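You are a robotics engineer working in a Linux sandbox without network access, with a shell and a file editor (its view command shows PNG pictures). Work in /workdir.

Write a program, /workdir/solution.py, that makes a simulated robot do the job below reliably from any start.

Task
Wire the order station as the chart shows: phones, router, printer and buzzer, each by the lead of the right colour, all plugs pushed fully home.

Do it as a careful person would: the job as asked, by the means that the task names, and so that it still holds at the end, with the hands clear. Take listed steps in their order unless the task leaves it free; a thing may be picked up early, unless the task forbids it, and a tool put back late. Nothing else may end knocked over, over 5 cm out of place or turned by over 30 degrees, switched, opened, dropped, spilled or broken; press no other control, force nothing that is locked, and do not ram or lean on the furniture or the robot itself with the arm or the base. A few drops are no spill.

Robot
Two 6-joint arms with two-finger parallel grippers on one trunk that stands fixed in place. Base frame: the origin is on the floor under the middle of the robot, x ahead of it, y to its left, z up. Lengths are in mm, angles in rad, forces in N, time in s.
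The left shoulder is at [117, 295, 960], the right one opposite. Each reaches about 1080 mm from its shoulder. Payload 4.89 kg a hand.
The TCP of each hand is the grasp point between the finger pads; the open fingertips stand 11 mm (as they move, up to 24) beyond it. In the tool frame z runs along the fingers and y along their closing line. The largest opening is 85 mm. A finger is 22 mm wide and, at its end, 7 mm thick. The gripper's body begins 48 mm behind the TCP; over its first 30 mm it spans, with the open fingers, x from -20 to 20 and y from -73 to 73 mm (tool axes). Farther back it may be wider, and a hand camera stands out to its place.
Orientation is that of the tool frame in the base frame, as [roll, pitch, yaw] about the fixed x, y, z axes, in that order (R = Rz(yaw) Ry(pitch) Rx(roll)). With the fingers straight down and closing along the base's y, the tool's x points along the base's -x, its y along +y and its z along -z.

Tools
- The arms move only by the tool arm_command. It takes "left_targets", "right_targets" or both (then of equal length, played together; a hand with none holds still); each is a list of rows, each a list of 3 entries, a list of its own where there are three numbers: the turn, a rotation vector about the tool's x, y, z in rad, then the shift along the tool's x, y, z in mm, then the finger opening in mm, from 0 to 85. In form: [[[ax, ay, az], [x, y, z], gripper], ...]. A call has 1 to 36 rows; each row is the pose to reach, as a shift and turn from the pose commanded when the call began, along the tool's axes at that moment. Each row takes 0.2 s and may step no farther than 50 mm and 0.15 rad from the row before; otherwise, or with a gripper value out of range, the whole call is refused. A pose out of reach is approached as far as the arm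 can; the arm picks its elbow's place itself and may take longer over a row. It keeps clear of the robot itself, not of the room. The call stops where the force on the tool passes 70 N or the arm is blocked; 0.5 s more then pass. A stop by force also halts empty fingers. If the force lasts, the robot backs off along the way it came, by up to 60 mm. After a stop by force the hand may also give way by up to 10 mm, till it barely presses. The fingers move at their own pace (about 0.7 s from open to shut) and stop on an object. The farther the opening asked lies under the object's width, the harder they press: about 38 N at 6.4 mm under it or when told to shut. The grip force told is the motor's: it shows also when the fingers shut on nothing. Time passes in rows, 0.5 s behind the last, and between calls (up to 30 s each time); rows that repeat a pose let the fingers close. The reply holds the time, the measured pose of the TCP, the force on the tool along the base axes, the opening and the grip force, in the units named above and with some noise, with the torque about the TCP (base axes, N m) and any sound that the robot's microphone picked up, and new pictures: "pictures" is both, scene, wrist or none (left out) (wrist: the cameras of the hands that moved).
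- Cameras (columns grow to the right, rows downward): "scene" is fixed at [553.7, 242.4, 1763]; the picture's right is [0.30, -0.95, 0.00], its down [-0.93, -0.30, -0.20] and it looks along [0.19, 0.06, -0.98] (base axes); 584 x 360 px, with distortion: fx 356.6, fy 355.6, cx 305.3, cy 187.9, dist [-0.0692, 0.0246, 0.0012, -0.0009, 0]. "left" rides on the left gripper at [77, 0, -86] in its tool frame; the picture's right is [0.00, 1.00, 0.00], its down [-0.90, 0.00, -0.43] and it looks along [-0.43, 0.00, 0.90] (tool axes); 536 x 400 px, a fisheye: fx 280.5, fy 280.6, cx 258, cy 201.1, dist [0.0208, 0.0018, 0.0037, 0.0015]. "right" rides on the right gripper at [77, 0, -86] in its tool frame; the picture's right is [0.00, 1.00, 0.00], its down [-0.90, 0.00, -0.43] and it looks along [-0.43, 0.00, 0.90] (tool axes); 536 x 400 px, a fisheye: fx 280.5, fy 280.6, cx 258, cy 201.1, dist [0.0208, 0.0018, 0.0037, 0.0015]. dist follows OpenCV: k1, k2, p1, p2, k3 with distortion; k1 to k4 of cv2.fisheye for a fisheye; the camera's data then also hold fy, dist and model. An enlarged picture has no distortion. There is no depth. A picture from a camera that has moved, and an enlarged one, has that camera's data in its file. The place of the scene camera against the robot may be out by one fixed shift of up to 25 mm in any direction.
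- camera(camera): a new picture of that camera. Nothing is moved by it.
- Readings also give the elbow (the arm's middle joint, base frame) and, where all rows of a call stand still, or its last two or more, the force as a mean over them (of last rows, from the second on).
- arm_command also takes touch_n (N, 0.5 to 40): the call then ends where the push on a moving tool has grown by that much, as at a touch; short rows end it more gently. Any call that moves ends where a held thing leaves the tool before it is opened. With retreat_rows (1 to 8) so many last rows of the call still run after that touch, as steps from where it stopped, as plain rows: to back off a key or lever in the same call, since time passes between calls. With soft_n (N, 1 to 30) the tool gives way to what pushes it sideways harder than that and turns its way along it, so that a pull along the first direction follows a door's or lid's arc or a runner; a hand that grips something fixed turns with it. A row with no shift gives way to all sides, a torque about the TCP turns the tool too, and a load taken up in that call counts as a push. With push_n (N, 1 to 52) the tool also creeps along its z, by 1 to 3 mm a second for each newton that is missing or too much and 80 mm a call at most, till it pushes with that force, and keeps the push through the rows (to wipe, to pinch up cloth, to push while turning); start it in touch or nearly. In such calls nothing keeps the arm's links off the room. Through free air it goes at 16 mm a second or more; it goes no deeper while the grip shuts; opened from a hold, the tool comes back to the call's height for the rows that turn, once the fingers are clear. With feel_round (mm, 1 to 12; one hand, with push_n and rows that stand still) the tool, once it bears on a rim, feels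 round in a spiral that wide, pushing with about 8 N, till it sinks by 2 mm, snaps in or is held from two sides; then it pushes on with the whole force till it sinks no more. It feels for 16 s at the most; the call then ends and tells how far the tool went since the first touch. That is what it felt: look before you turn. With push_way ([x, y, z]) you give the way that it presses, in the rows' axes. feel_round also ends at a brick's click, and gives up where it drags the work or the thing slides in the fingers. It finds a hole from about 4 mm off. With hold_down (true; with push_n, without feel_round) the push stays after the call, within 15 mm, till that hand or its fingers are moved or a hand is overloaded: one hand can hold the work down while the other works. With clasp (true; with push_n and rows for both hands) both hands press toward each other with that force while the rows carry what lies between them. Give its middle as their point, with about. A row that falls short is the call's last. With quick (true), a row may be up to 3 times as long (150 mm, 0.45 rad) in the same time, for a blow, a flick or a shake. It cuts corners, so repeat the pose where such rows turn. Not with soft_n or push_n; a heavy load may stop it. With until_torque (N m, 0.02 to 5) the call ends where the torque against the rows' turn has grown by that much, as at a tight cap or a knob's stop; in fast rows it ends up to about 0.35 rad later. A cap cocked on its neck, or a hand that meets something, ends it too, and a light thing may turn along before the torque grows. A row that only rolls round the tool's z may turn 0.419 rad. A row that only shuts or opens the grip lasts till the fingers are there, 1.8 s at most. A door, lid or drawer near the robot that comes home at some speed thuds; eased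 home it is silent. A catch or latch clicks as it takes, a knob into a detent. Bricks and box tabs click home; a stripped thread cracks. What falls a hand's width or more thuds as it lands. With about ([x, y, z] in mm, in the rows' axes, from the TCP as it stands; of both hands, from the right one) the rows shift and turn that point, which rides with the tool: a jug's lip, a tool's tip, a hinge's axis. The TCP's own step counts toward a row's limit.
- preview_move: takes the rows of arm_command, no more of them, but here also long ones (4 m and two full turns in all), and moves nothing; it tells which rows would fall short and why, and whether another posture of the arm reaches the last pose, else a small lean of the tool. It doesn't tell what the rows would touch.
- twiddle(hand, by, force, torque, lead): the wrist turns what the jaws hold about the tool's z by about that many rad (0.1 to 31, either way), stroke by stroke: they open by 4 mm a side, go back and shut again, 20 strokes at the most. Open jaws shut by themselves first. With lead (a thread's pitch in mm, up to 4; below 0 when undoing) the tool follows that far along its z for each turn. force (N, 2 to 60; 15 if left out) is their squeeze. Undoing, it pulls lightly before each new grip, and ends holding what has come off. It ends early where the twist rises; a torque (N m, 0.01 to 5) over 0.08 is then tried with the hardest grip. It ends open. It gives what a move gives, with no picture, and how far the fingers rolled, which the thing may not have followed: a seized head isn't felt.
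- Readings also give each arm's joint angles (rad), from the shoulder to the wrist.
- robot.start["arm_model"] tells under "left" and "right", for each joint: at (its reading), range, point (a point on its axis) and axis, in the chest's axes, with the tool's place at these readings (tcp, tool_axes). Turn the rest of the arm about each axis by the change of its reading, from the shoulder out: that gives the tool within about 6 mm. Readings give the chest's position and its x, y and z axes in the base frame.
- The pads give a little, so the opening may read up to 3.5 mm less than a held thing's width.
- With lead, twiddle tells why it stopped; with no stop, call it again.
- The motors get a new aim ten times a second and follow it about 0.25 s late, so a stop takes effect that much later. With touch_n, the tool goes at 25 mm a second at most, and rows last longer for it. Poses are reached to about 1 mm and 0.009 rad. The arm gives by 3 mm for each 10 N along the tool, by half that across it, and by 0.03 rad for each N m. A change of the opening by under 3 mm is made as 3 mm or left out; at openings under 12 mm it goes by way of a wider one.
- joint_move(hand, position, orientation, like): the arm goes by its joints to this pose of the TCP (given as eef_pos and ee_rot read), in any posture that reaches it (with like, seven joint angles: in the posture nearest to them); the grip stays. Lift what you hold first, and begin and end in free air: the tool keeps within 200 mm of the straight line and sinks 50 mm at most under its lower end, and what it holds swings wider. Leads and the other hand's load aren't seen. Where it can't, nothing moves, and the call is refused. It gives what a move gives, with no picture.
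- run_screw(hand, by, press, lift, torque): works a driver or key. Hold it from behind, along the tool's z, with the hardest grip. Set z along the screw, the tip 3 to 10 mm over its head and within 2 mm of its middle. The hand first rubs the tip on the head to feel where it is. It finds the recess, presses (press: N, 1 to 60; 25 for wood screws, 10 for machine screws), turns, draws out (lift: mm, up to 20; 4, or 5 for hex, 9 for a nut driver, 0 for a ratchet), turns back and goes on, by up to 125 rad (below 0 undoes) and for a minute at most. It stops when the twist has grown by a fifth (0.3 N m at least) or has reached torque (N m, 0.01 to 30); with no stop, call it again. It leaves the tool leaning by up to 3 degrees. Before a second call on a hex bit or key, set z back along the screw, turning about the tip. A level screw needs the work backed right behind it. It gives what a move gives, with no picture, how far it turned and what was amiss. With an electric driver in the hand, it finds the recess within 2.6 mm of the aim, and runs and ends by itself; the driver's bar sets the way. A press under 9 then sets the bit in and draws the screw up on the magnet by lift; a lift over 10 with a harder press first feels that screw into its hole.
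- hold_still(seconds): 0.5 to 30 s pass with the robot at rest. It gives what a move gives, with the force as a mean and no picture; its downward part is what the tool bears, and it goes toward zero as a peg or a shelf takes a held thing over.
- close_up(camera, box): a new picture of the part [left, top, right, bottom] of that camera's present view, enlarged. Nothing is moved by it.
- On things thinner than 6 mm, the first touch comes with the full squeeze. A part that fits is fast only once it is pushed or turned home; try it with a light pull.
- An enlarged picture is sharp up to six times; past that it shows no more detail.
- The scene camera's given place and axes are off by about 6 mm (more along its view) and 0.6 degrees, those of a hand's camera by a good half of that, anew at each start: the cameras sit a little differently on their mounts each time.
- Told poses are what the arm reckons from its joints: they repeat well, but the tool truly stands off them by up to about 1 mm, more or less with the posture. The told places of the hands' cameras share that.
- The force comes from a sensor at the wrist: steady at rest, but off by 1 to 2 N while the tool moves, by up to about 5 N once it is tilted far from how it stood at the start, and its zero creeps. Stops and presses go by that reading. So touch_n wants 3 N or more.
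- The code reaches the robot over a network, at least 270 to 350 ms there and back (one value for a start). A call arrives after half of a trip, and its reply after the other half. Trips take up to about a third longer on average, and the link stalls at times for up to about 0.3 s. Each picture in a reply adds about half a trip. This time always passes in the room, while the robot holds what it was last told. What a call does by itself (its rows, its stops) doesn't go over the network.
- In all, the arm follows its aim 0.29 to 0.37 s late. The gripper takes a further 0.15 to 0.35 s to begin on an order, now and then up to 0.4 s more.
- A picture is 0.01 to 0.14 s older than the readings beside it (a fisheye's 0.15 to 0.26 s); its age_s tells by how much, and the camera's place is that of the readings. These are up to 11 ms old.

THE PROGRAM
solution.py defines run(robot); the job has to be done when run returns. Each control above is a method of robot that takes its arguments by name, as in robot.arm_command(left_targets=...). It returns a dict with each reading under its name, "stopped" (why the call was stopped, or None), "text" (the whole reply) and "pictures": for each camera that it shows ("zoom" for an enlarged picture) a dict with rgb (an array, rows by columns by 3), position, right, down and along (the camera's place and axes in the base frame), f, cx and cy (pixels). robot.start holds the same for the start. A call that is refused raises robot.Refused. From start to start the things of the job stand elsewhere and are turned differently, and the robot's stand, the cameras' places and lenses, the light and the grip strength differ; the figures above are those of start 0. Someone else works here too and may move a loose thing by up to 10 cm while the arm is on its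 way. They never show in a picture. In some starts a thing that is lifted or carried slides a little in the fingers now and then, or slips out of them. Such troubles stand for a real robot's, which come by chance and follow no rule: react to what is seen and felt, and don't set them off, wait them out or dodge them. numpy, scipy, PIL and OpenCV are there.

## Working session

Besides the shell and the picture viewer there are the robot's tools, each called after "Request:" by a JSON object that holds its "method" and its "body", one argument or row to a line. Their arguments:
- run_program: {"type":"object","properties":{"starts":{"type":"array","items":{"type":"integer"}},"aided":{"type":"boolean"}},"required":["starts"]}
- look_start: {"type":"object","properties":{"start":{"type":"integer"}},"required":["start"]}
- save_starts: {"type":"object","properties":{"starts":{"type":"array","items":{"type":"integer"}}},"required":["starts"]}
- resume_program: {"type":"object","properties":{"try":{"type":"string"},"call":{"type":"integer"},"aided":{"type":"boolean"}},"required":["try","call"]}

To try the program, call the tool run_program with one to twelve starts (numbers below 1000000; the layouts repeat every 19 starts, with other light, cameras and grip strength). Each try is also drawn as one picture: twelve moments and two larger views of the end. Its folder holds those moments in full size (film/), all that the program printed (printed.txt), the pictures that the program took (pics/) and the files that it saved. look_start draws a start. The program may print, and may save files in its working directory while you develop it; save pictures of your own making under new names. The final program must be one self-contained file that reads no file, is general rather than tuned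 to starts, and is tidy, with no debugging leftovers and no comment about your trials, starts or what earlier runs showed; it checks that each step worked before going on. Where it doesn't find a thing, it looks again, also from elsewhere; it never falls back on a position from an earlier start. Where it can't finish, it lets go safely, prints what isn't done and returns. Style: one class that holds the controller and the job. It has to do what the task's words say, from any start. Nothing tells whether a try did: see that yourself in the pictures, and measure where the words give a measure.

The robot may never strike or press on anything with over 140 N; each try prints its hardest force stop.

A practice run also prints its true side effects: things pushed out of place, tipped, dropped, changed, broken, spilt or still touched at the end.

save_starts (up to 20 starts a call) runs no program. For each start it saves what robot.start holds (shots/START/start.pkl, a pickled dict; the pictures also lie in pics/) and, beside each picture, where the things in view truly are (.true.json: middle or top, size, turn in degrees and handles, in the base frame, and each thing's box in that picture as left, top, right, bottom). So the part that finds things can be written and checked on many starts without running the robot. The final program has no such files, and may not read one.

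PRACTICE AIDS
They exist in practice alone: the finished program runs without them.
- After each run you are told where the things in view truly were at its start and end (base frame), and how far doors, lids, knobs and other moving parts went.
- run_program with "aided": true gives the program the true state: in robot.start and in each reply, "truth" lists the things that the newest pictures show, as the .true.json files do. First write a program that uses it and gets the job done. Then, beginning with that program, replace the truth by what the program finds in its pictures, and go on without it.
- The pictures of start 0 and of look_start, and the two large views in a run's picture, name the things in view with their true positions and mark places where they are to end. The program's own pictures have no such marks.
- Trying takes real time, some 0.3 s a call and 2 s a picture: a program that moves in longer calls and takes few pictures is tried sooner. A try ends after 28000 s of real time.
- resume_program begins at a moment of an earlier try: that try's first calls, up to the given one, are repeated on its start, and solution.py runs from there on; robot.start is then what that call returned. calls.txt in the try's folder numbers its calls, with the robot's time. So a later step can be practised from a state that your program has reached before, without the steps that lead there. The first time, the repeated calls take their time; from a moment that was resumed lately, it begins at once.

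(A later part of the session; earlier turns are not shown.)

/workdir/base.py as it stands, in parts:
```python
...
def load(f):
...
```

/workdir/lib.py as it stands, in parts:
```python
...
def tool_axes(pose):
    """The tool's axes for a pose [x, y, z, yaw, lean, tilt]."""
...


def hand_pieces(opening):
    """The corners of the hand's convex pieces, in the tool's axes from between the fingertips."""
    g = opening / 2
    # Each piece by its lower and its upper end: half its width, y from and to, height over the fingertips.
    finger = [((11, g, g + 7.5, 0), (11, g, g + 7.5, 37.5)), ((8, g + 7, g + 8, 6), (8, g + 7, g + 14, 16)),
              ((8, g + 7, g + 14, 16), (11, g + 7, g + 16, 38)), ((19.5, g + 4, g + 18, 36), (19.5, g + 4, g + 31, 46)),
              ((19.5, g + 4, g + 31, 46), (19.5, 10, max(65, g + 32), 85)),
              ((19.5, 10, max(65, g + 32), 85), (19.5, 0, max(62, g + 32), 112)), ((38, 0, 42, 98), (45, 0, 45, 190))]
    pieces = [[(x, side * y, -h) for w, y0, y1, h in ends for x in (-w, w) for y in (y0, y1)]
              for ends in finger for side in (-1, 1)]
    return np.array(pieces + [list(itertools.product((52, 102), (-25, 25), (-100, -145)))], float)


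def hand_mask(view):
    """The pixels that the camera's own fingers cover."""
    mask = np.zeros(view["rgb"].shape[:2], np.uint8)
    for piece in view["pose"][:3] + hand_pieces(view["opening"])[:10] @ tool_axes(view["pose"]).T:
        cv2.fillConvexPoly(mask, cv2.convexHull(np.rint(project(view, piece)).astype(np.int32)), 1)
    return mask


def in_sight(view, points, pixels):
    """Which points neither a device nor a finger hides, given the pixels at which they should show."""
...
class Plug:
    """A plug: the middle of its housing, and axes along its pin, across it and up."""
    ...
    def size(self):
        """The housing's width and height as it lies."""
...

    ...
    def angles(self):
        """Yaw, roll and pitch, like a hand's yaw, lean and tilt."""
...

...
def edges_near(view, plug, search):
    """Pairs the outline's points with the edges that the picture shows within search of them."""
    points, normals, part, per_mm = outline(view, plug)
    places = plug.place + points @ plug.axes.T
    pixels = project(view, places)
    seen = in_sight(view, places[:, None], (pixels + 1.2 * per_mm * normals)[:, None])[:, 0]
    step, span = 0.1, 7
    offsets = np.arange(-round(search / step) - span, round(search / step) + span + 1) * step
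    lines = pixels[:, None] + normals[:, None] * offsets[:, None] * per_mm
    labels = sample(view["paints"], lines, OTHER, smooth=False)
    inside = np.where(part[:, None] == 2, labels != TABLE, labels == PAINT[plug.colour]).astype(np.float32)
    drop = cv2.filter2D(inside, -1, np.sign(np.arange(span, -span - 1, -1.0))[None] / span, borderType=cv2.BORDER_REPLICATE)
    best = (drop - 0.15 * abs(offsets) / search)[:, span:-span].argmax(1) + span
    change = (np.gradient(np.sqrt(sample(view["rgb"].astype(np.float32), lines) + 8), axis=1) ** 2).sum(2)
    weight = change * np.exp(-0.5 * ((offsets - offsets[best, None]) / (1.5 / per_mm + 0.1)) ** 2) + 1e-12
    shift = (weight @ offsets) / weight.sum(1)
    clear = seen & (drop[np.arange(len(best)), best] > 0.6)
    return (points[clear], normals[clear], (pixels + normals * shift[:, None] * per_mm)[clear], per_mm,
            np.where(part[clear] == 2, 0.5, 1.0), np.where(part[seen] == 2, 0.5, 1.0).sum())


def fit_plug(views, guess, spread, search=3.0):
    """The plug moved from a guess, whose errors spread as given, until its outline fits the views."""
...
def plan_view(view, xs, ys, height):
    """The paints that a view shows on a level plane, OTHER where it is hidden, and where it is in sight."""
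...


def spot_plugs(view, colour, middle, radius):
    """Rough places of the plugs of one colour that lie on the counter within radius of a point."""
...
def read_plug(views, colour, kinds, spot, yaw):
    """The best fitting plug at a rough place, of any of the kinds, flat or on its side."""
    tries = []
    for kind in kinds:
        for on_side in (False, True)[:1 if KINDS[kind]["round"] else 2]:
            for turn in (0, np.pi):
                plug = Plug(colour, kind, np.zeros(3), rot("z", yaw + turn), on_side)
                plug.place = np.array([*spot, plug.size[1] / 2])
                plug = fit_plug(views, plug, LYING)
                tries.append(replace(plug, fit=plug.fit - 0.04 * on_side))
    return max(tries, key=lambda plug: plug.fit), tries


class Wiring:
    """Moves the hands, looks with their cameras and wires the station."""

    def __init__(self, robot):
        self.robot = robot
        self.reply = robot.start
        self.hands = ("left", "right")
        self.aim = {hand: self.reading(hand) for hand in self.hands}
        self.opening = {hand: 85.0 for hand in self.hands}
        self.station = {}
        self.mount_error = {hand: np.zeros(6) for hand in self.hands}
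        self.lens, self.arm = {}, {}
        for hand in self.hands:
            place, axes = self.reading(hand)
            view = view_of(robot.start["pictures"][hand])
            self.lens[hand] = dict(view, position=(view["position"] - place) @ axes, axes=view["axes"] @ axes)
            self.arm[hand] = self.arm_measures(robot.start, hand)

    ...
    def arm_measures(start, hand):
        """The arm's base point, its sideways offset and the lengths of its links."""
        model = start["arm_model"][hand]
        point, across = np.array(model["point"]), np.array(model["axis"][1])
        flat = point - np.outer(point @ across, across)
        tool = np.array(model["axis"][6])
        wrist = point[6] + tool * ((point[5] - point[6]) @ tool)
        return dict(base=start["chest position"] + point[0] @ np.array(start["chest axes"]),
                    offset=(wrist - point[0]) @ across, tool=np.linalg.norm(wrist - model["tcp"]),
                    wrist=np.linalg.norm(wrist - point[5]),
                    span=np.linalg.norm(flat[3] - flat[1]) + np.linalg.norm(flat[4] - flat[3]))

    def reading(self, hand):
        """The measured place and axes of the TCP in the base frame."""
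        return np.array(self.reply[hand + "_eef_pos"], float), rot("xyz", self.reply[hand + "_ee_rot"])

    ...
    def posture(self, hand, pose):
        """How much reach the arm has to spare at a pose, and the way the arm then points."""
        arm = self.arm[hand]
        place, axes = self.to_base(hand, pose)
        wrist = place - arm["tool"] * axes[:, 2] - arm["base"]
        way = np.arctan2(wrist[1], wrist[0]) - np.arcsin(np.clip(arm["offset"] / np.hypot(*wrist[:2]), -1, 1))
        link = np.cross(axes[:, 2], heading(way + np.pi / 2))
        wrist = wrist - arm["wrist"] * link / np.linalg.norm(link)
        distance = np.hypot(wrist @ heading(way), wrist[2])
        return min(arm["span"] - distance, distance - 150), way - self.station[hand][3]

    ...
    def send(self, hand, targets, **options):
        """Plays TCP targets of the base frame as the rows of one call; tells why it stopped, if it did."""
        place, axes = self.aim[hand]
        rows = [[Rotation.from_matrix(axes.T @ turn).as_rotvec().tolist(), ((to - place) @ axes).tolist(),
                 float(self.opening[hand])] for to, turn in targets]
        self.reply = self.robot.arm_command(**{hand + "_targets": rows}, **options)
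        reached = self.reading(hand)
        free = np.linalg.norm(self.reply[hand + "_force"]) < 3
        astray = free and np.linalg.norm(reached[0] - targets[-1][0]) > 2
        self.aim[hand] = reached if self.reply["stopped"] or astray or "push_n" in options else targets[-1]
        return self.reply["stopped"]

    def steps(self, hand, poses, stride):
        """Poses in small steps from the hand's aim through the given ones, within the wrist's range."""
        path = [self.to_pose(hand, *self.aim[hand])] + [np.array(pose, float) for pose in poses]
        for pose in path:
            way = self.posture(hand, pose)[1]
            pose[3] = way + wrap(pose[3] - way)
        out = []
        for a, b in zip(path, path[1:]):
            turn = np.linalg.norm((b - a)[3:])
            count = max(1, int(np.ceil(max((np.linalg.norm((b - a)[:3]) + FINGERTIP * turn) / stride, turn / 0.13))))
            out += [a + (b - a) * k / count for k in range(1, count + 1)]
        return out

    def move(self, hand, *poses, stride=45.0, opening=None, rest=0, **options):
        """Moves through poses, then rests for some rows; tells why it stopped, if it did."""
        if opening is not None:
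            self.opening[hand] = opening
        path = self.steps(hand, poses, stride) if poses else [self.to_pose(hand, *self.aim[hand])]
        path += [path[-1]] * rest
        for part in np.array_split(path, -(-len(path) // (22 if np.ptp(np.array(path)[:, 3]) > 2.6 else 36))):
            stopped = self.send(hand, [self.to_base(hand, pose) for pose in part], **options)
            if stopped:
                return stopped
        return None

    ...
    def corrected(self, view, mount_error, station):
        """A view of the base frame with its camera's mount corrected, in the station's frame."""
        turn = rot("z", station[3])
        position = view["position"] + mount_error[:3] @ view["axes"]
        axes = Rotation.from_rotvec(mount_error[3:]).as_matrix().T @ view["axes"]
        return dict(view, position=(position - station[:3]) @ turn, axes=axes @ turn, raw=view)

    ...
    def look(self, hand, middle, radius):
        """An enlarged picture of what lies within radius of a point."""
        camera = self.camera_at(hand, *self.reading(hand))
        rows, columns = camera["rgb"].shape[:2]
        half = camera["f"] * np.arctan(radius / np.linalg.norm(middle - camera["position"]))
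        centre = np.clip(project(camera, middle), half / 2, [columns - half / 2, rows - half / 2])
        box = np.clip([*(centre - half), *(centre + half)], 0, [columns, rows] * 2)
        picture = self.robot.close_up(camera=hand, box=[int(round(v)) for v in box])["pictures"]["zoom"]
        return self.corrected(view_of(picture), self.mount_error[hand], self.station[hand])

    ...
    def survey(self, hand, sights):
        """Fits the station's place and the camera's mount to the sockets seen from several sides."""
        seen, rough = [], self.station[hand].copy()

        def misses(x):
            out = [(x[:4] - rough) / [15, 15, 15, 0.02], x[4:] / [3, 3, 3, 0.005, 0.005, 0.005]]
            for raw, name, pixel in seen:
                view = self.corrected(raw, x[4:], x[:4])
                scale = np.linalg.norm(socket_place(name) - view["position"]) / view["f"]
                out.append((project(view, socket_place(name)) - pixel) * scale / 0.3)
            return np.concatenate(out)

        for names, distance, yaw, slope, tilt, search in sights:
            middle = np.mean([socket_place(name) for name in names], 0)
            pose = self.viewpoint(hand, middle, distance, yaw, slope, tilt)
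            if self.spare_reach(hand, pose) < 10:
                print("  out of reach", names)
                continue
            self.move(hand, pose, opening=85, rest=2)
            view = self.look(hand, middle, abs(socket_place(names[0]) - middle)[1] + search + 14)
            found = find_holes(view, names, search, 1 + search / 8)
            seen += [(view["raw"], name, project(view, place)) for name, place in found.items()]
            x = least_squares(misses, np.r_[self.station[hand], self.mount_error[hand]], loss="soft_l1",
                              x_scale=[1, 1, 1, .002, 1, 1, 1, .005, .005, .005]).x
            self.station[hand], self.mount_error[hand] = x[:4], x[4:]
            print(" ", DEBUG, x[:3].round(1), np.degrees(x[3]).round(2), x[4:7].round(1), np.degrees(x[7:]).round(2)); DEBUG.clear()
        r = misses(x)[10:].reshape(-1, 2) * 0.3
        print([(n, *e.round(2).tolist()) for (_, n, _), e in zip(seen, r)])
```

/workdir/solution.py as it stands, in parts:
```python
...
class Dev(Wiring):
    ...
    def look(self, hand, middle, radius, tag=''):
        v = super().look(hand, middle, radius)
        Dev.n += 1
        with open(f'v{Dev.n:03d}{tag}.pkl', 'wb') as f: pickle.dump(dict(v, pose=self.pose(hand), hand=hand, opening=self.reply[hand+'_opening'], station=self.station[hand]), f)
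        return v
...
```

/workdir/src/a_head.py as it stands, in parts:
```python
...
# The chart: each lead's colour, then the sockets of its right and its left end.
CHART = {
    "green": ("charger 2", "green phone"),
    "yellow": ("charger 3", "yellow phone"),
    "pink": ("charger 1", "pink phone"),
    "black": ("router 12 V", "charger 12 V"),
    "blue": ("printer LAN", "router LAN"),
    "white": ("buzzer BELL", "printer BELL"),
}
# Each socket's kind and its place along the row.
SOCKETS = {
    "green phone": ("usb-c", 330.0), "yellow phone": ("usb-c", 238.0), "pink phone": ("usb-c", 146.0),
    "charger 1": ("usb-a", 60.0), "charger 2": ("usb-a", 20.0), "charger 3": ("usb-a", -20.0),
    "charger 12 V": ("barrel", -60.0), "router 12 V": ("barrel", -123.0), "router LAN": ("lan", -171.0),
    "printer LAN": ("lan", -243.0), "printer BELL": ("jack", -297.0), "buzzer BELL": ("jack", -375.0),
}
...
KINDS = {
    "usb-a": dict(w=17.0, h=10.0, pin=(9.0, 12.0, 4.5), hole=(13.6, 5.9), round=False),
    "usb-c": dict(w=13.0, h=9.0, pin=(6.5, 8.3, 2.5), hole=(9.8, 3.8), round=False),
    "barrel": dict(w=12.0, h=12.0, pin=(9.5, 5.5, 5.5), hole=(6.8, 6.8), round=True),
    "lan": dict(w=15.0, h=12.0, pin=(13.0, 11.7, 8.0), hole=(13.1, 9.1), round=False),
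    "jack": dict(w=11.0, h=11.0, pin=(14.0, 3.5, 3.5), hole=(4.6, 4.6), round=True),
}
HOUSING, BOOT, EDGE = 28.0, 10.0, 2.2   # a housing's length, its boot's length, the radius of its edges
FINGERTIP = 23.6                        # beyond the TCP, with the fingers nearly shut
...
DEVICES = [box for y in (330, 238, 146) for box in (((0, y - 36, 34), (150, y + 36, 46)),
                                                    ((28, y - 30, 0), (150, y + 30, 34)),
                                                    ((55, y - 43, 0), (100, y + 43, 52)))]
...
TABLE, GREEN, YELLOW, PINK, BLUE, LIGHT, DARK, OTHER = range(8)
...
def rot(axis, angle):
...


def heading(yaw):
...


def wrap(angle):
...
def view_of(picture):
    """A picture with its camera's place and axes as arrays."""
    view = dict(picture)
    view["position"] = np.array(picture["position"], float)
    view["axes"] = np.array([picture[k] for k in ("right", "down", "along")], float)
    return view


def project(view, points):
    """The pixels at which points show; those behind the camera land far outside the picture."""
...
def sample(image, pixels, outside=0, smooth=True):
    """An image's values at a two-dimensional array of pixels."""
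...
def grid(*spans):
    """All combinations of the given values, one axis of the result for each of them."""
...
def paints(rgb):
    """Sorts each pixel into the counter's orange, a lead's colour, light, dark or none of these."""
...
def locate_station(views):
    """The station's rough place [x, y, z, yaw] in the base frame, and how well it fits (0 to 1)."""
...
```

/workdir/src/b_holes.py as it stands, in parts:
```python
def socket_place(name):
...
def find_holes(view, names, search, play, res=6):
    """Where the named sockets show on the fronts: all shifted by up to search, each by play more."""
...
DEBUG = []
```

```bash
cd /workdir; python3 - <<'E'
s=open('src/a_head.py').read()
s=s.replace('pin=(9.5, 5.5, 5.5)','pin=(9.0, 5.5, 5.5)').replace('pin=(13.0, 11.7, 8.0)','pin=(11.8, 11.7, 8.0)').replace('pin=(14.0, 3.5, 3.5)','pin=(13.4, 3.5, 3.5)')
s=s.replace('''CHART = {
    "green": ("charger 2", "green phone"),
    "yellow": ("charger 3", "yellow phone"),
    "pink": ("charger 1", "pink phone"),
    "black": ("router 12 V", "charger 12 V"),
    "blue": ("printer LAN", "router LAN"),
    "white": ("buzzer BELL", "printer BELL"),
}''','''CHART = {
    "white": ("buzzer BELL", "printer BELL"),
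    "blue": ("printer LAN", "router LAN"),
    "black": ("router 12 V", "charger 12 V"),
    "pink": ("charger 1", "pink phone"),
    "yellow": ("charger 3", "yellow phone"),
    "green": ("charger 2", "green phone"),
}''')
open('src/a_head.py','w').write(s)
s=open('src/c_plugs.py').read()
s=s.replace('''    g = opening / 2
''','''    g, back = opening / 2, 7.0 * max(opening / 55 - 30 / 55, 0) ** 2
''').replace("(x, side * y, -h) for w, y0, y1, h in ends","(x, side * y, -h - back * (h < 50)) for w, y0, y1, h in ends")
s=s.replace('''    step, span = 0.1, 7
''','''    if KINDS[plug.kind]["round"]:   # a round pin's flanks mirror the counter, so only its end counts
        ahead = project(view, plug.tip) - project(view, plug.place)
        seen &= (part != 2) | (normals @ ahead > 0.9 * np.linalg.norm(ahead))
    step, span = 0.1, 7
''')
s=s.replace("    return max(tries, key=lambda plug: plug.fit), tries\n","    return max(tries, key=lambda plug: plug.fit)\n")
s=s.replace('''def hand_mask(view):''','''def hand_points(opening):
    """Points along the edges of the hand's pieces."""
    pieces = hand_pieces(opening)
    pairs = [(i, i | bit) for i in range(8) for bit in (1, 2, 4) if not i & bit]
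    return np.concatenate([np.linspace(piece[i], piece[j], 2 + int(np.linalg.norm(piece[i] - piece[j]) / 9))
                           for piece in pieces for i, j in pairs])


def clearance(points, boxes):
    """The least distance between points and boxes; zero or less where they overlap."""
    boxes = np.array(boxes, float)
    near = boxes[((boxes[:, 0] < points.max(0) + 30) & (boxes[:, 1] > points.min(0) - 30)).all(1)]
    gaps = np.maximum(near[:, :1] - points, points - near[:, 1:])
    return (np.linalg.norm(np.maximum(gaps, 0), axis=-1) + np.minimum(gaps.max(-1), 0)).min(initial=30.0)


def hand_mask(view):''')
open('src/c_plugs.py','w').write(s)
E
cat > src/e_class.py <<'E'


def note(*words):
    print(*words, flush=True)


UP, AHEAD = np.array([0, 0, 1.0, 0, 0, 0]), np.array([1.0, 0, 0, 0, 0, 0])
UPRIGHT = np.diag([-1.0, 1.0, -1.0])   # the tool's axes with the fingers straight down


def pose_of(place, axes):
    """The pose of fingertips at a place, with the given tool axes."""
    return np.r_[place, Rotation.from_matrix(axes @ UPRIGHT).as_euler("ZXY") * [1, 1, -1]]


def back_off(pose, distance):
    """A pose drawn back along the fingers."""
    return pose - np.r_[distance * tool_axes(pose)[:, 2], 0, 0, 0]


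def in_hand(plug, pose):
    """A plug of the station's frame as the hand at a pose has it."""
    axes = tool_axes(pose)
    return replace(plug, place=(plug.place - pose[:3]) @ axes, axes=axes.T @ plug.axes)


def in_room(held, pose):
    """A held plug in the station's frame, with the hand at a pose."""
    axes = tool_axes(pose)
    return replace(held, place=pose[:3] + axes @ held.place, axes=axes @ held.axes)


def holding(held, tip, yaw=0.0, roll=0.0):
    """The pose that brings a held plug's tip to a place, level and pointing along yaw."""
    axes = rot("ZX", [yaw, roll]) @ held.axes.T
    return pose_of(tip - axes @ held.tip, axes)


def squared(held):
    """A held plug as the shut pads set it: midway between them, with its sides flat against them."""
    along = held.axes[:, 0] * [1, 0, 1] / np.hypot(held.axes[0, 0], held.axes[2, 0])
    across = np.array([0, np.sign(held.axes[1, 1]), 0])
    return replace(held, place=held.place * [1, 0, 1], axes=np.stack([along, across, np.cross(along, across)], 1))


class Wiring:
    """Moves the hands, looks with their cameras and wires the station."""

    def __init__(self, robot):
        self.robot = robot
        self.reply = robot.start
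        self.hands = ("left", "right")
        self.aim = {hand: self.reading(hand) for hand in self.hands}
        self.opening = {hand: 85.0 for hand in self.hands}
        self.station = {}
        self.mount_error = {hand: np.zeros(6) for hand in self.hands}
        self.lens, self.arm = {}, {}
        for hand in self.hands:
            place, axes = self.reading(hand)
            view = view_of(robot.start["pictures"][hand])
            self.lens[hand] = dict(view, position=(view["position"] - place) @ axes, axes=view["axes"] @ axes)
            self.arm[hand] = self.arm_measures(robot.start, hand)
        self.hand = None          # the hand at work; the other one is parked
        self.sightings = {}       # for each surveyed hand, the sockets that its camera saw
        self.seated = set()       # the sockets that hold their plugs
        self.last_seen = {}       # for each colour, where its loose plugs were seen last
        self.failed = []          # grasps that did not work

    # ---- Frames and reach

    @staticmethod
    def arm_measures(start, hand):
        """The arm's base point, its sideways offset and the lengths of its links."""
        model = start["arm_model"][hand]
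        point, across = np.array(model["point"]), np.array(model["axis"][1])
        flat = point - np.outer(point @ across, across)
        tool = np.array(model["axis"][6])
        wrist = point[6] + tool * ((point[5] - point[6]) @ tool)
        return dict(base=start["chest position"] + point[0] @ np.array(start["chest axes"]),
                    offset=(wrist - point[0]) @ across, tool=np.linalg.norm(wrist - model["tcp"]),
                    wrist=np.linalg.norm(wrist - point[5]),
                    span=np.linalg.norm(flat[3] - flat[1]) + np.linalg.norm(flat[4] - flat[3]))

    def reading(self, hand):
        """The measured place and axes of the TCP in the base frame."""
        return np.array(self.reply[hand + "_eef_pos"], float), rot("xyz", self.reply[hand + "_ee_rot"])

    def to_base(self, hand, pose):
        station = self.station[hand]
        turn, axes = rot("z", station[3]), tool_axes(pose)
        return station[:3] + turn @ (pose[:3] - FINGERTIP * axes[:, 2]), turn @ axes

    def to_pose(self, hand, place, axes):
        station = self.station[hand]
        turn = rot("z", -station[3])
        return pose_of(turn @ (place + FINGERTIP * axes[:, 2] - station[:3]), turn @ axes)

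    def pose(self):
        return self.to_pose(self.hand, *self.reading(self.hand))

    def force(self):
        return rot("z", -self.station[self.hand][3]) @ self.reply[self.hand + "_force"]

    def gap(self):
        return self.reply[self.hand + "_opening"]

    def posture(self, hand, pose):
        """How much reach the arm has to spare at a pose, and the way the arm then points."""
        arm = self.arm[hand]
        place, axes = self.to_base(hand, pose)
        wrist = place - arm["tool"] * axes[:, 2] - arm["base"]
        way = np.arctan2(wrist[1], wrist[0]) - np.arcsin(np.clip(arm["offset"] / np.hypot(*wrist[:2]), -1, 1))
        link = np.cross(axes[:, 2], heading(way + np.pi / 2))
        wrist = wrist - arm["wrist"] * link / np.linalg.norm(link)
        distance = np.hypot(wrist @ heading(way), wrist[2])
        return min(arm["span"] - distance, distance - 150), way - self.station[hand][3]

    def spare_reach(self, hand, pose):
        spare, way = self.posture(hand, pose)
        return spare if abs(wrap(pose[3] - way)) < 2.85 else -100.0

    def obstacles(self, but=None):
        """The devices and the seated plugs as boxes."""
        return DEVICES + [(socket_place(name) - [HOUSING + BOOT, 8.5, 6], socket_place(name) + [0, 8.5, 6])
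                          for name in self.seated if name != but]

    def room(self, pose, points, but=None):
        """How far the hand's points stay from all obstacles at a pose."""
        return clearance(pose[:3] + points @ tool_axes(pose).T, self.obstacles(but))

    # ---- Moving

    def send(self, targets, **options):
        """Plays TCP targets of the base frame as the rows of one call; tells why it stopped, if it did."""
        hand = self.hand
        place, axes = self.aim[hand]
        rows = [[Rotation.from_matrix(axes.T @ turn).as_rotvec().tolist(), ((to - place) @ axes).tolist(),
                 float(self.opening[hand])] for to, turn in targets]
        self.reply = self.robot.arm_command(**{hand + "_targets": rows}, **options)
        reached = self.reading(hand)
        free = np.linalg.norm(self.reply[hand + "_force"]) < 3
        astray = free and np.linalg.norm(reached[0] - targets[-1][0]) > 2.5
        if astray and not self.reply["stopped"]:
            note("  ASTRAY", (reached[0] - targets[-1][0]).round(1), self.reply["text"][-200:])
        self.aim[hand] = reached if self.reply["stopped"] or astray or "push_n" in options else targets[-1]
        return self.reply["stopped"]

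    def steps(self, poses, stride):
        """Poses in small steps from the hand's aim through the given ones, within the wrist's range."""
        path = [self.to_pose(self.hand, *self.aim[self.hand])] + [np.array(pose, float) for pose in poses]
        for pose in path:
            way = self.posture(self.hand, pose)[1]
            pose[3] = way + wrap(pose[3] - way)
        out = []
        for a, b in zip(path, path[1:]):
            turn = np.linalg.norm((b - a)[3:])
            count = max(1, int(np.ceil(max((np.linalg.norm((b - a)[:3]) + FINGERTIP * turn) / stride, turn / 0.13))))
            out += [a + (b - a) * k / count for k in range(1, count + 1)]
        return out

    def move(self, *poses, stride=45.0, opening=None, rest=0, **options):
        """Moves through poses, then rests for some rows; tells why it stopped, if it did."""
        if opening is not None:
            self.opening[self.hand] = opening
        path = self.steps(poses, stride) if poses else [self.to_pose(self.hand, *self.aim[self.hand])]
        path += [path[-1]] * rest
        for part in np.array_split(path, -(-len(path) // (22 if np.ptp(np.array(path)[:, 3]) > 2.6 else 36))):
            stopped = self.send([self.to_base(self.hand, pose) for pose in part], **options)
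            if stopped:
                return stopped
        return None

    def travel(self, goal, opening=None, stride=45.0, rest=1):
        """Goes to a pose by a way that stays over the leads and clear of the devices."""
        here, routes = self.pose(), []
        points = hand_points(max(self.gap(), opening or 0))
        for back, height in ((0, 60), (-90, 60), (-120, 90), (-120, 150), (-150, 230)):
            over = [np.r_[min(pose[0], back or pose[0]), pose[1], max(pose[2], height), pose[3:]] for pose in (here, goal)]
            route = [np.r_[here[:2], over[0][2:]], *over, np.r_[goal[:2], over[1][2:]], goal]
            route = [b for a, b in zip([here] + route, route) if abs(a - b).max() > 0.01] or [goal]
            routes.append((min(self.room(pose, points) for pose in self.steps(route, 20)), route))
            if routes[-1][0] > min(10, self.room(here, points) - 0.5, self.room(goal, points) - 0.5):
                break
        stopped = self.move(*max(routes, key=lambda route: route[0])[1], stride=stride, opening=opening, rest=rest)
        if stopped:
            note("  STOPPED", stopped, self.pose().round(2))
        return stopped

    def park(self):
        """Takes the hand up and back in front of its own shoulder."""
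        base = self.arm[self.hand]["base"]
        home = self.to_pose(self.hand, base + [420, np.sign(base[1]) * 40, 130], UPRIGHT)
        if np.linalg.norm(self.pose()[:3] - home[:3]) > 20:
            self.travel(home, rest=0)

    def use(self, hand):
        """Makes a hand the one at work, and surveys the station with it the first time."""
        if hand != self.hand:
            self.hand = self.hands[1 - self.hands.index(hand)]
            self.park()
            self.hand = hand
        if hand not in self.sightings:
            self.survey()

    # ---- Looking

    @staticmethod
    def corrected(view, mount_error, station):
        """A view of the base frame with its camera's mount corrected, in the station's frame."""
        turn = rot("z", station[3])
        position = view["position"] + mount_error[:3] @ view["axes"]
        axes = Rotation.from_rotvec(mount_error[3:]).as_matrix().T @ view["axes"]
        return dict(view, position=(position - station[:3]) @ turn, axes=axes @ turn, raw=view)

    def look(self, middle, radius):
        """An enlarged picture of what lies within radius of a point."""
        hand, lens = self.hand, self.lens[self.hand]
        place, axes = self.reading(hand)
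        camera = dict(lens, position=place + axes @ lens["position"], axes=lens["axes"] @ axes.T)
        camera = self.corrected(camera, self.mount_error[hand], self.station[hand])
        rows, columns = camera["rgb"].shape[:2]
        half = camera["f"] * np.arctan(radius / np.linalg.norm(middle - camera["position"]))
        centre = np.clip(project(camera, middle), half / 2, [columns - half / 2, rows - half / 2])
        box = np.clip([*(centre - half), *(centre + half)], 0, [columns, rows] * 2)
        picture = self.robot.close_up(camera=hand, box=[int(round(v)) for v in box])["pictures"]["zoom"]
        view = self.corrected(view_of(picture), self.mount_error[hand], self.station[hand])
        view.update(pose=self.pose(), opening=self.gap(), paints=paints(view["rgb"]))
        return dict(view, fingers=hand_mask(view))

    def vantage(self, hand, target, distance, ways, margin=12.0):
        """The first pose that is free and within reach, of those that look at a target in the given ways.

        A way is the yaw along which the camera looks, the slope by which it looks down, and the hand's tilt.
        """
        points = hand_points(85)
        for (yaw, slope, tilt), extra in itertools.product(ways, (0, 20, 40, 70)):
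            pose = np.array([0, 0, 0, yaw, 0, tilt], float)
            camera = target + (distance + extra) * (np.array([0, 0, np.sin(slope)]) - np.cos(slope) * heading(yaw))
            pose[:3] = camera - tool_axes(pose) @ (self.lens[hand]["position"] - [0, 0, FINGERTIP])
            if self.spare_reach(hand, pose) > 12 and self.room(pose, points) > margin and pose[2] > 30:
                return pose
        return None

    def from_above(self, hand, target, distance, slope=1.5):
        """A pose to look down on a target from, as steeply as the arm's reach allows."""
        way = self.posture(hand, np.r_[target, 0, 0, 0])[1]
        return self.vantage(hand, target, distance, [(yaw, slope - lean, lean + 1.5 - slope)
                                                     for lean in (0, 0.15, 0.3, 0.45) for yaw in (0, way)])

    def fit_station(self):
        """Fits the station's place and the camera's mount to all that the hand has seen and felt."""
        hand, record = self.hand, self.sightings[self.hand]

        def misses(x):
            out = [(x[:4] - record["rough"]) / [15, 15, 15, 0.02], x[4:] / [3, 3, 3, 0.005, 0.005, 0.005],
                   (x[2] - np.array(record["counter"])) / 0.05]
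            for raw, name, pixel in record["holes"]:
                view = self.corrected(raw, x[4:], x[:4])
                scale = np.linalg.norm(socket_place(name) - view["position"]) / view["f"]
                out.append((project(view, socket_place(name)) - pixel) * scale / 0.3)
            return np.concatenate(out)

        fit = least_squares(misses, np.r_[self.station[hand], self.mount_error[hand]], loss="soft_l1",
                            x_scale=[1, 1, 1, .002, 1, 1, 1, .005, .005, .005])
        self.station[hand], self.mount_error[hand] = fit.x[:4], fit.x[4:]
        return 0.3 * np.sqrt(np.mean(fit.fun[10:] ** 2)) if record["holes"] else np.inf

    def survey(self):
        """Finds the station's exact place from its sockets and the counter's height by touch."""
        hand, row = self.hand, list(SOCKETS)
        search = 10 if self.sightings else 30
        record = self.sightings[hand] = dict(rough=self.station[hand].copy(), holes=[], counter=[])
        spare = [self.spare_reach(hand, np.r_[socket_place(name) - [70, 0, 0], 0, 0, 0.25]) for name in row]
        first = next((i for i in (3, 6, 8) if min(spare[i:i + 2]) > 30), 9)
        group, pair = row[first:first + (4 if first == 3 else 3)], row[first:first + 2]
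        within = [name for name, s in zip(row, spare) if s > 0]
        sights = [(group, 260, (0, 0.7, 0.25), search), (group, 230, (0.7, 0.65, 0.25), search * 0.8),
                  (pair, 170, (-0.7, 0.55, 0.2), 7), (pair, 160, (0, 0.35, 0.5), 4), (pair, 170, (0, 0.8, -0.1), 4),
                  (within[:1], 190, (0, 0.55, 0.3), 6), (within[-1:], 190, (0, 0.55, 0.3), 6)]
        for names, distance, way, search in sights:
            middle = np.mean([socket_place(name) for name in names], 0)
            pose = self.vantage(hand, middle, distance, [way, (way[0] / 2, way[1], way[2] + 0.15)], search + 8)
            if pose is None:
                note("  out of reach", names)
                continue
            self.travel(pose, opening=85, rest=2)
            view = self.look(middle, abs(socket_place(names[0]) - middle)[1] + search + 14)
            found = find_holes(view, names, search, 1 + search / 8)
            record["holes"] += [(view["raw"], name, project(view, place)) for name, place in found.items()]
            rms = self.fit_station()
        note("survey", hand, len(record["holes"]), round(rms, 2), self.station[hand].round(3), self.mount_error[hand].round(3))
        middle = np.array([-110, SOCKETS[pair[0]][1], 0.0])
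        self.travel(self.from_above(hand, middle, 350, 1.33), rest=2)
        spot = free_spots(self.look(middle, 165), middle, 90)[0]
        self.travel(np.r_[spot[:2], 14, 0, 0, 0], opening=20, rest=2)
        before = self.force()
        self.move(np.r_[spot[:2], -12, 0, 0, 0], stride=1.0, touch_n=4)
        note("  touch", self.pose().round(2), (self.force() - before).round(1), self.reply["stopped"])
        record["counter"].append(self.station[hand][2] + self.pose()[2])
        self.move(self.pose() + 60 * UP)
        note("  refit", round(self.fit_station(), 2), self.station[hand].round(3), self.mount_error[hand].round(3))
        if len(self.sightings) == 1:
            self.station = {other: self.station[hand].copy() for other in self.hands}
E
cat > src/d_maps.py <<'E'


def free_spots(view, wish, radius, wanted=32.0):
    """Places on the counter round a wished one, those with most bare counter about them first."""
    xs, ys = (np.arange(-radius - 50, radius + 50.5, 2.0) + v for v in wish[:2])
    labels, _ = plan_view(view, xs, ys, 2.0)
    bare = cv2.morphologyEx((labels == TABLE).astype(np.uint8), cv2.MORPH_OPEN, np.ones((2, 2), np.uint8))
    free = 2.0 * cv2.distanceTransform(np.pad(bare, 1), cv2.DIST_L2, 3)[1:-1, 1:-1]
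    places = grid(xs, ys, 0)[:, :, 0]
    away = np.linalg.norm(places[..., :2] - wish[:2], axis=-1)
    score = np.where((away < radius) & (places[..., 0] < -80), np.minimum(free, wanted) - away / 25, -np.inf)
    order = np.argsort(-score, axis=None)[:400]
    return places.reshape(-1, 3)[order]


def crowding(views, points):
    """Which points may lie in a lead: those through which no view shows the bare counter."""
    bare, shown = np.zeros(points.shape[:-1], bool), np.zeros(points.shape[:-1], bool)
    for view in views:
        pixels = project(view, points)
        seen = in_sight(view, points, pixels)
        bare |= seen & (sample(view["paints"], pixels, OTHER, smooth=False) == TABLE)
        shown |= seen
    return shown & ~bare
E
cat > src/f_job.py <<'E'

    # ---- Finding plugs

    def either_hand(self):
        return sorted(self.hands, key=lambda hand: hand != self.hand)

    def overview(self, y):
        """Looks over a stretch of the counter and notes the loose plugs on it."""
        middle = np.array([-105.0, y, 0.0])
        for hand in self.either_hand():
            if self.from_above(hand, middle, 360, 1.31) is not None:
                self.use(hand)
                self.travel(self.from_above(hand, middle, 360, 1.31), opening=85, rest=2)
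                view = self.look(middle, 165)
                break
        else:
            return None, []
        plugs = []
        for colour, ends in CHART.items():
            kinds = sorted({SOCKETS[name][0] for name in ends if name not in self.seated})
            for spot, yaw in spot_plugs(view, colour, middle, 175) if kinds else ():
                if not any(np.hypot(*(spot - socket_place(name)[:2] + [2, 0])) < 22 for name in ends if name in self.seated):
                    plug = read_plug([view], colour, kinds, spot, yaw)
                    if plug.fit > 0.45:
                        plugs.append(plug)
            if any(plug.colour == colour for plug in plugs):
                self.last_seen[colour] = np.mean([plug.place[1] for plug in plugs if plug.colour == colour])
        return view, plugs

    def inspect(self, view, rough, kinds):
        """A plug's place from a close look down on it, with the views that show it; None if it isn't there."""
        pose = self.from_above(self.hand, rough.place, 215)
        if pose is None:
            return rough, [view]
        self.travel(pose, rest=2)
        views = [self.look(rough.place, 48), view]
        plug = read_plug(views, rough.colour, kinds, rough.place[:2], rough.angles[0])
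        note("  seen", say(plug))
        return (plug, views) if plug.fit > 0.45 else None

    def find(self, colour):
        """The loose plugs of a lead, each with the view that shows it."""
        ends = [name for name in CHART[colour] if name not in self.seated]
        near = self.last_seen.get(colour, np.mean([SOCKETS[name][1] for name in ends]) + 90)
        found = []
        for y in sorted(np.arange(-3, 4) * 220 + near, key=lambda y: abs(y - near - 1)):
            if -560 < y < 560 and len(found) < len(ends):
                view, plugs = self.overview(y)
                found += [(plug, view) for plug in plugs if plug.colour == colour and
                          all(np.linalg.norm(plug.place - other.place) > 12 for other, _ in found)]
        return sorted(found, key=lambda item: -item[0].fit)[:len(ends)]

    # ---- Taking a plug

    def grasps(self, plug, views, name=None):
        """Ways to take a plug as (cost, hand, pose, opening), the best first; with a name, to put it in that socket."""
        width, height = plug.size
        yaw, roll, pitch = plug.angles
        roll, pitch = (0 if abs(v) < 0.12 else v for v in (roll, pitch))
        found = []
        turns = (0,) if name else (0, np.pi)
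        tilts = (0.2, 0.32, 0.45, 0.55) if name else (0.0, 0.2, -0.2, 0.45, -0.4)
        shifts = (-3, -7, 0) if name else (0, -8, 7)
        for play, shift in itertools.product((5.0, 3.0), shifts):
            opening, middle = width + 2 * play, plug.place + shift * plug.axes[:, 0]
            points = hand_points(opening)
            swept = grid(np.arange(-12, 12.5, 2), np.arange(width / 2 + 2, opening / 2 + 9, 1.5)).reshape(-1, 2)
            swept = np.concatenate([np.c_[swept * [1, side], np.zeros(len(swept))] for side in (-1, 1)])
            swept = middle * [1, 1, 0] + swept @ rot("z", yaw).T
            levels = np.arange(2.0, 48, 4)
            crowded = crowding(views, swept + levels[:, None, None] * [0, 0, 1]).mean(1)
            for turn, tilt, lean, raised in itertools.product(turns, tilts, (0, 0.12, -0.12, 0.24, -0.24, 0.36, -0.36), (0, 3.2)):
                way = np.cos(turn)
                pose = np.array([*middle, yaw + turn, lean + way * np.clip(roll, -0.25, 0.25), tilt + way * pitch])
                axes = tool_axes(pose)
                lowest = (points @ axes.T)[:, 2].min()
                tips = max(middle[2] - height / 2 + 2.0, 0.3 + raised - lowest)
                pose[:3] = middle + axes[:, 2] * (middle[2] - tips) / -axes[2, 2]
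                covered = height / 2 + middle[2] - tips
                if covered < (4.0 if name else 2.5) or (raised and tips > 0.31 + raised - lowest):
                    continue
                cost = (3 * abs(lean) + 2 * abs(tilt - tilts[0]) + abs(shift - shifts[0]) / 12 + (5 - play) / 5
                        + max(7 - covered, 0) / 3 + 25 * crowded[levels > (3 if raised else 0)].max() + 0.3 * bool(turn)
                        + sum(1.5 for old in self.failed if abs(old - pose)[:3].max() < 2.5 and abs(wrap(old - pose)[3:]).max() < 0.1))
                found.append((cost, pose, opening, points))
        best = []
        for cost, pose, opening, points in sorted(found, key=lambda item: item[0]):
            if len(best) and cost > min(item[0] for item in best):
                break
            room = min(self.room(back_off(pose, d), points, name) for d in (0, 15, 35))
            if room < 2.0:
                continue
            poses = [pose, back_off(pose, 50)]
            if name:
                poses.append(holding(squared(in_hand(plug, pose)), socket_place(name) + [20, 0, 0]))
            for hand in self.hands:
                spare = min(self.spare_reach(hand, p) for p in poses)
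                if spare > 8:
                    best.append((cost + max(6 - room, 0) / 5 + max(35 - spare, 0) / 25 + 0.8 * (hand != self.hand), hand, pose, opening))
        return sorted(best, key=lambda item: item[0])

    def take(self, plug, views, grasp):
        """Grips a plug and lifts it; gives it as the hand has it, or None with the hand open and clear."""
        _, hand, pose, opening = grasp
        self.use(hand)
        self.travel(back_off(pose, 60), opening=opening, rest=0)
        self.move(back_off(pose, 32), stride=15, rest=2)
        close = self.look(plug.place, 32)
        seen = fit_plug([close], plug, (3, 3, 1, 0.05, 0.04, 0.1))
        note("  hover", say(seen))
        if seen.fit < 0.35:
            return None
        shift = (seen.place - plug.place) * [1, 1, 0]
        pose = pose + np.r_[shift, wrap(seen.angles[0] - plug.angles[0]), 0, 0]
        before = self.force()
        stopped = self.move(back_off(pose, 12), pose, stride=5, touch_n=7)
        short = self.pose()[2] - pose[2]
        note("  down", stopped, round(short, 1), (self.force() - before).round(1))
        if stopped:
            self.move(back_off(self.pose(), 1.0))
        if short < 2.5:
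            self.move(opening=0, rest=1)
            held = squared(in_hand(seen, self.pose()))
            note("  grip", self.gap(), plug.size[0], self.reply[hand + "_finger_force"], (self.force() - before).round(1))
            if -2.0 < self.gap() - plug.size[0] < 1.2:
                self.move(back_off(pose, 35), stride=12)
                if self.gap() > plug.size[0] - 2.5:
                    return held
            self.move(opening=opening, rest=1)
        self.failed.append(grasp[2])
        self.move(back_off(pose, 50), stride=20)
        return None

    def lay_down(self, held, place, yaw, roll=0.0):
        """Puts a held plug down on the counter and draws the hand away."""
        tip = np.r_[place[:2], held.size[1] / 2] + heading(yaw) * np.linalg.norm(held.tip - held.place)
        pose = holding(held, tip, yaw, roll)
        pose[2] = max(pose[2] + 0.5, 1.0 - (hand_points(held.size[0] + 8) @ tool_axes(pose).T)[:, 2].min())
        self.travel(pose + 20 * UP, stride=25, rest=0)
        if self.move(pose, stride=4, touch_n=5):
            self.move(self.pose() + UP)
        self.move(opening=held.size[0] + 8, rest=1)
        self.move(back_off(self.pose(), 50), stride=20)
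        self.last_seen[held.colour] = place[1]

    # ---- Plugging in

    def check_grip(self, held, spread):
        """A held plug as the camera now shows it; None where it has gone."""
        if self.gap() < held.size[0] - 2.5:
            return None
        guess = in_room(held, self.pose())
        view = self.look(guess.place - 3 * guess.axes[:, 0], 30)
        plug = fit_plug([view], guess, spread)
        note("  held", say(plug), "moved", (plug.place - guess.place).round(1), round(np.degrees(plug.angles - guess.angles)[2], 1))
        return in_hand(plug, self.pose())

    def plug_in(self, held, name):
        """Pushes a held plug home in a socket and lets go; False if it is still in the hand or lost."""
        hole, length = socket_place(name), KINDS[held.kind]["pin"][0]
        self.travel(holding(held, hole + [-50, 0, 15]), stride=25, rest=2)
        held = self.check_grip(held, (2, 1, 0.8, 0.002, 0.04, 0.002))
        if held is None:
            return False
        self.move(holding(held, hole + [-35, 0, 0]), holding(held, hole + [-19, 0, 0]), stride=12, rest=2)
        found = find_holes(self.look(hole, 16), [name], 3, 0.5)
        note("  hole", name, DEBUG[-1:], (found[name] - hole).round(2) if found else None)
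        hole = found.get(name, hole)
        for dy, dz in ((0, 0), (0, 1.2), (0, -1.2), (1.2, 0), (-1.2, 0), (0, 2.4), (0, -2.4)):
            self.move(holding(held, hole + [-3, dy, dz]), stride=8, rest=1)
            if (dy, dz) == (0, 0):
                self.look(hole, 16)
            free, depth, log, snapped = self.force(), -1.0, [], False
            while True:
                depth += 2.0
                self.move(holding(held, hole + [depth, dy, dz]), stride=1.5, rest=1)
                push, inside = (free - self.force()), in_room(held, self.pose()).tip
                snapped |= "snap" in self.reply["text"]
                log.append(f"{depth:.0f}:{inside[0]:.1f}/{push[0]:.0f},{push[1]:.0f},{push[2]:.0f}" + "S" * ("snap" in self.reply["text"]))
                if push[0] > (26 if inside[0] > 2.5 else 9) or depth > length + 12:
                    break
            note("  push", dy, dz, " ".join(log))
            if inside[0] > length - 2:
                break
        else:
            self.move(holding(held, hole + [-40, 0, 0]), stride=10)
            return False
        log = []
        depth = inside[0] - 0.5
        while depth > inside[0] - 6:
            self.move(holding(held, hole + [depth, dy, dz]), stride=3, rest=1)
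            push = free - self.force()
            log.append(f"{depth:.1f}:{in_room(held, self.pose()).tip[0]:.1f}/{push[0]:.1f}")
            if push[0] < -2.5:
                break
            depth -= 0.7
        note("  pull", " ".join(log))
        self.move(holding(held, hole + [depth + 2, dy, dz]), rest=1)
        self.move(opening=held.size[0] + 8, rest=1)
        self.move(back_off(self.pose(), 45), stride=15)
        self.seated.add(name)
        return True

    # ---- The job

    def next_end(self, colour, found):
        """The loose plugs with their sockets, in the order that leaves the lead uncrossed."""
        ends = [name for name in CHART[colour] if name not in self.seated]
        if len(ends) == 1 or len(found) == 1:
            return [(*found[0], next((n for n in ends if SOCKETS[n][0] == found[0][0].kind), ends[0]))]
        (a, _), (b, _) = found
        if SOCKETS[ends[0]][0] != SOCKETS[ends[1]][0]:
            swap = a.kind != SOCKETS[ends[0]][0]
        else:
            swap = np.cross(a.axes[:, 0] + b.axes[:, 0], a.place - b.place)[2] + 0.2 * (a.place - b.place)[1] > 0
        right, left = found[::-1] if swap else found
        pairs = [(*right, ends[0]), (*left, ends[1])]
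        return pairs[::-1] if SOCKETS[ends[1]][1] > right[0].tip[1] + 10 else pairs

    def wire(self, colour):
        for _ in range(4):
            if self.seated.issuperset(CHART[colour]):
                return
            found = self.find(colour)
            note(colour, round(self.reply["time_s"]), [say(plug) for plug, _ in found])
            if not found:
                return
            for rough, view, name in self.next_end(colour, found):
                seen = self.inspect(view, rough, [SOCKETS[name][0]])
                if seen is None:
                    continue
                plug, views = seen
                grasps = [] if plug.on_side else self.grasps(plug, views, name)
                note("  grasp for", name, [(round(g[0], 2), g[1], g[2].round(2), g[3]) for g in grasps[:1]])
                if not grasps:
                    continue
                held = self.take(plug, views, grasps[0])
                if held is not None and not self.plug_in(held, name):
                    self.lay_down(held, np.array([-120, SOCKETS[name][1]]), 0.0)
                break
            else:
                return

    def run(self):
        place, fit = locate_station([view_of(picture) for picture in self.robot.start["pictures"].values()])
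        self.station = {hand: place.copy() for hand in self.hands}
        charger = np.r_[socket_place("charger 2"), 0, 0, 0.25]
        self.use(max(self.hands, key=lambda hand: self.spare_reach(hand, charger)))
        for colour in CHART:
            self.wire(colour)
        for y in (-260, 0, 260):
            self.overview(y)
        self.park()
        note("NOT DONE", [name for name in SOCKETS if name not in self.seated], self.reply["time_s"])


def say(p):
    return f"{p.kind}{' SIDE' if p.on_side else ''} {p.place.round(1)} {np.degrees(p.angles).round(0)} {p.fit:.2f}"
E
cat > dev.py <<'E'


import os, pickle, time, builtins
np.set_printoptions(suppress=True, linewidth=200)
LOG = open('log.txt', 'w')
def note(*w):
    builtins.print(*w, file=LOG, flush=True)
class Dev(Wiring):
    n = 0
    def look(self, middle, radius):
        v = super().look(middle, radius)
        Dev.n += 1
        keep = {k: x for k, x in v.items() if k not in ('raw', 'paints', 'fingers', 'rgb')}
        keep['jpg'] = cv2.imencode('.jpg', v['rgb'][..., ::-1], [cv2.IMWRITE_JPEG_QUALITY, 97, cv2.IMWRITE_JPEG_SAMPLING_FACTOR, cv2.IMWRITE_JPEG_SAMPLING_FACTOR_444])[1]
        with open(f'v{Dev.n:03d}.pkl', 'wb') as f: pickle.dump(dict(keep, hand=self.hand, middle=middle, radius=radius, time=self.reply['time_s'], seated=set(self.seated)), f)
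        LOG.write(f'[{Dev.n}]')
        return v

def run(robot):
    t0 = time.time(); w = Dev(robot)
    try: w.run()
    except Exception:
        import traceback; note(traceback.format_exc()); print(traceback.format_exc()[-600:])
    print('missing', [n for n in SOCKETS if n not in w.seated], 'real', round(time.time() - t0))
E
cat > mk.sh <<'E'
cat src/a_head.py src/b_holes.py src/c_plugs.py src/d_*.py src/e_class.py src/f_*.py > lib.py
cat lib.py dev.py > solution.py
E
sh mk.sh
cat > t.py <<'E'
from viz import *
import json,glob,time,lib
class R: pass
for s in range(19):
    st=pickle.load(open(f'shots/{s}/start.pkl','rb')); r=R(); r.start=st; w=Wiring(r)
    p,fit=locate_station([view_of(v) for v in st['pictures'].values()])
    if abs(p[3])<0.2: p=np.array([815 if p[0]<840 else 865, 245+50.3*round((p[1]-245)/50.3),740,0])
    else: p=np.array([707,-443,740,-np.pi/4])
    w.station={h:p.copy() for h in w.hands}; w.hand='left'
    out=[];seen=[];t0=time.time()
    for f in glob.glob(f'shots/{s}/pics/*.true.json'):
        for t in json.load(open(f))['things']:
            if 'plug' not in t['name']: continue
            c=(np.array(t['centre'])-p[:3])@rot('z',p[3])
            if any(np.linalg.norm(c-q)<8 for q in seen): continue
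            seen.append(c); col=t['name'][:-5]; kind=[k for k in KINDS if KINDS[k]['w']==t['size'][0]][0]
            pl=Plug(col,kind,np.r_[c[:2],KINDS[kind]['h']/2],rot('z',np.radians(t['yaw']+90)-p[3]))
            name=[n for n in CHART[col] if SOCKETS[n][0]==kind][0]
            g=w.grasps(pl,[],name)
            if not g:
                g2=w.grasps(pl,[]); out.append(f"{col[:3]}{kind[-1]}({c[0]:.0f},{c[1]:.0f}):{'reloc%.1f'%g2[0][0] if g2 else 'NONE'}")
            elif g[0][0]>1.3: out.append(f"{col[:3]}{kind[-1]}:{g[0][0]:.1f}{g[0][1][0]}")
    ov=[''.join(h[0] for h in w.hands if w.from_above(h,np.array([-105.,y,0]),360,1.31) is not None) for y in (-450,-300,-100,100,300,450)]
    print(s,' '.join(out),ov,round(time.time()-t0))
E
python3 t.py
```

```text
0 grea(-20,292):reloc3.3 blun:3.0l ['lr', 'lr', 'lr', 'lr', 'l', 'l'] 1
1 grea(-18,279):reloc3.7 pina(-27,106):reloc2.0 blun(-52,-220):reloc0.6 ['lr', 'lr', 'lr', 'lr', 'lr', 'l'] 2
2 grea:1.8l blun:1.4l ['lr', 'lr', 'lr', 'lr', 'l', 'l'] 0
3 blun:1.4l ['lr', 'lr', 'lr', 'lr', 'l', 'l'] 0
4 pina(-35,31):reloc2.8 blun:1.6l ['lr', 'lr', 'lr', 'lr', 'l', 'l'] 1
5 pina:1.7l blal(-27,191):reloc1.2 ['lr', 'lr', 'lr', 'lr', 'l', 'l'] 1
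6 grea(-13,352):NONE pina(-46,84):reloc1.0 blun:1.4l ['lr', 'lr', 'lr', 'lr', 'l', 'l'] 2
7 grea(65,397):reloc3.5 ['lr', 'lr', 'lr', 'lr', 'l', 'l'] 1
8 grea(-10,368):reloc3.5 blun:2.0l ['lr', 'lr', 'lr', 'lr', 'l', 'l'] 1
9 grea(3,386):reloc1.0 blun:1.9l ['lr', 'lr', 'lr', 'lr', 'l', 'l'] 1
10  ['lr', 'lr', 'lr', 'lr', 'l', 'l'] 0
11 grea:2.5r pina:1.8r blun(-65,-229):reloc1.2 ['lr', 'lr', 'lr', 'lr', 'lr', 'lr'] 1
12 blun:1.4l ['lr', 'lr', 'lr', 'lr', 'l', 'l'] 0
13 grec(12,402):reloc0.4 ['lr', 'lr', 'lr', 'lr', 'l', 'l'] 0
14 grea:3.1r grec:1.6r pina(-47,21):reloc2.3 blun:2.7r ['lr', 'lr', 'lr', 'lr', 'lr', 'lr'] 1
15 grea:1.4r pina(-43,-11):reloc2.7 blun(-30,-194):reloc2.9 ['lr', 'lr', 'lr', 'lr', 'lr', 'lr'] 2
16 pina(-49,89):reloc0.5 ['lr', 'lr', 'lr', 'lr', 'l', 'l'] 0
17 yela(-17,385):reloc1.0 ['lr', 'lr', 'lr', 'lr', 'l', 'l'] 1
18 pina(-42,-35):reloc1.5 ['lr', 'lr', 'lr', 'lr', 'lr', 'l'] 1
```

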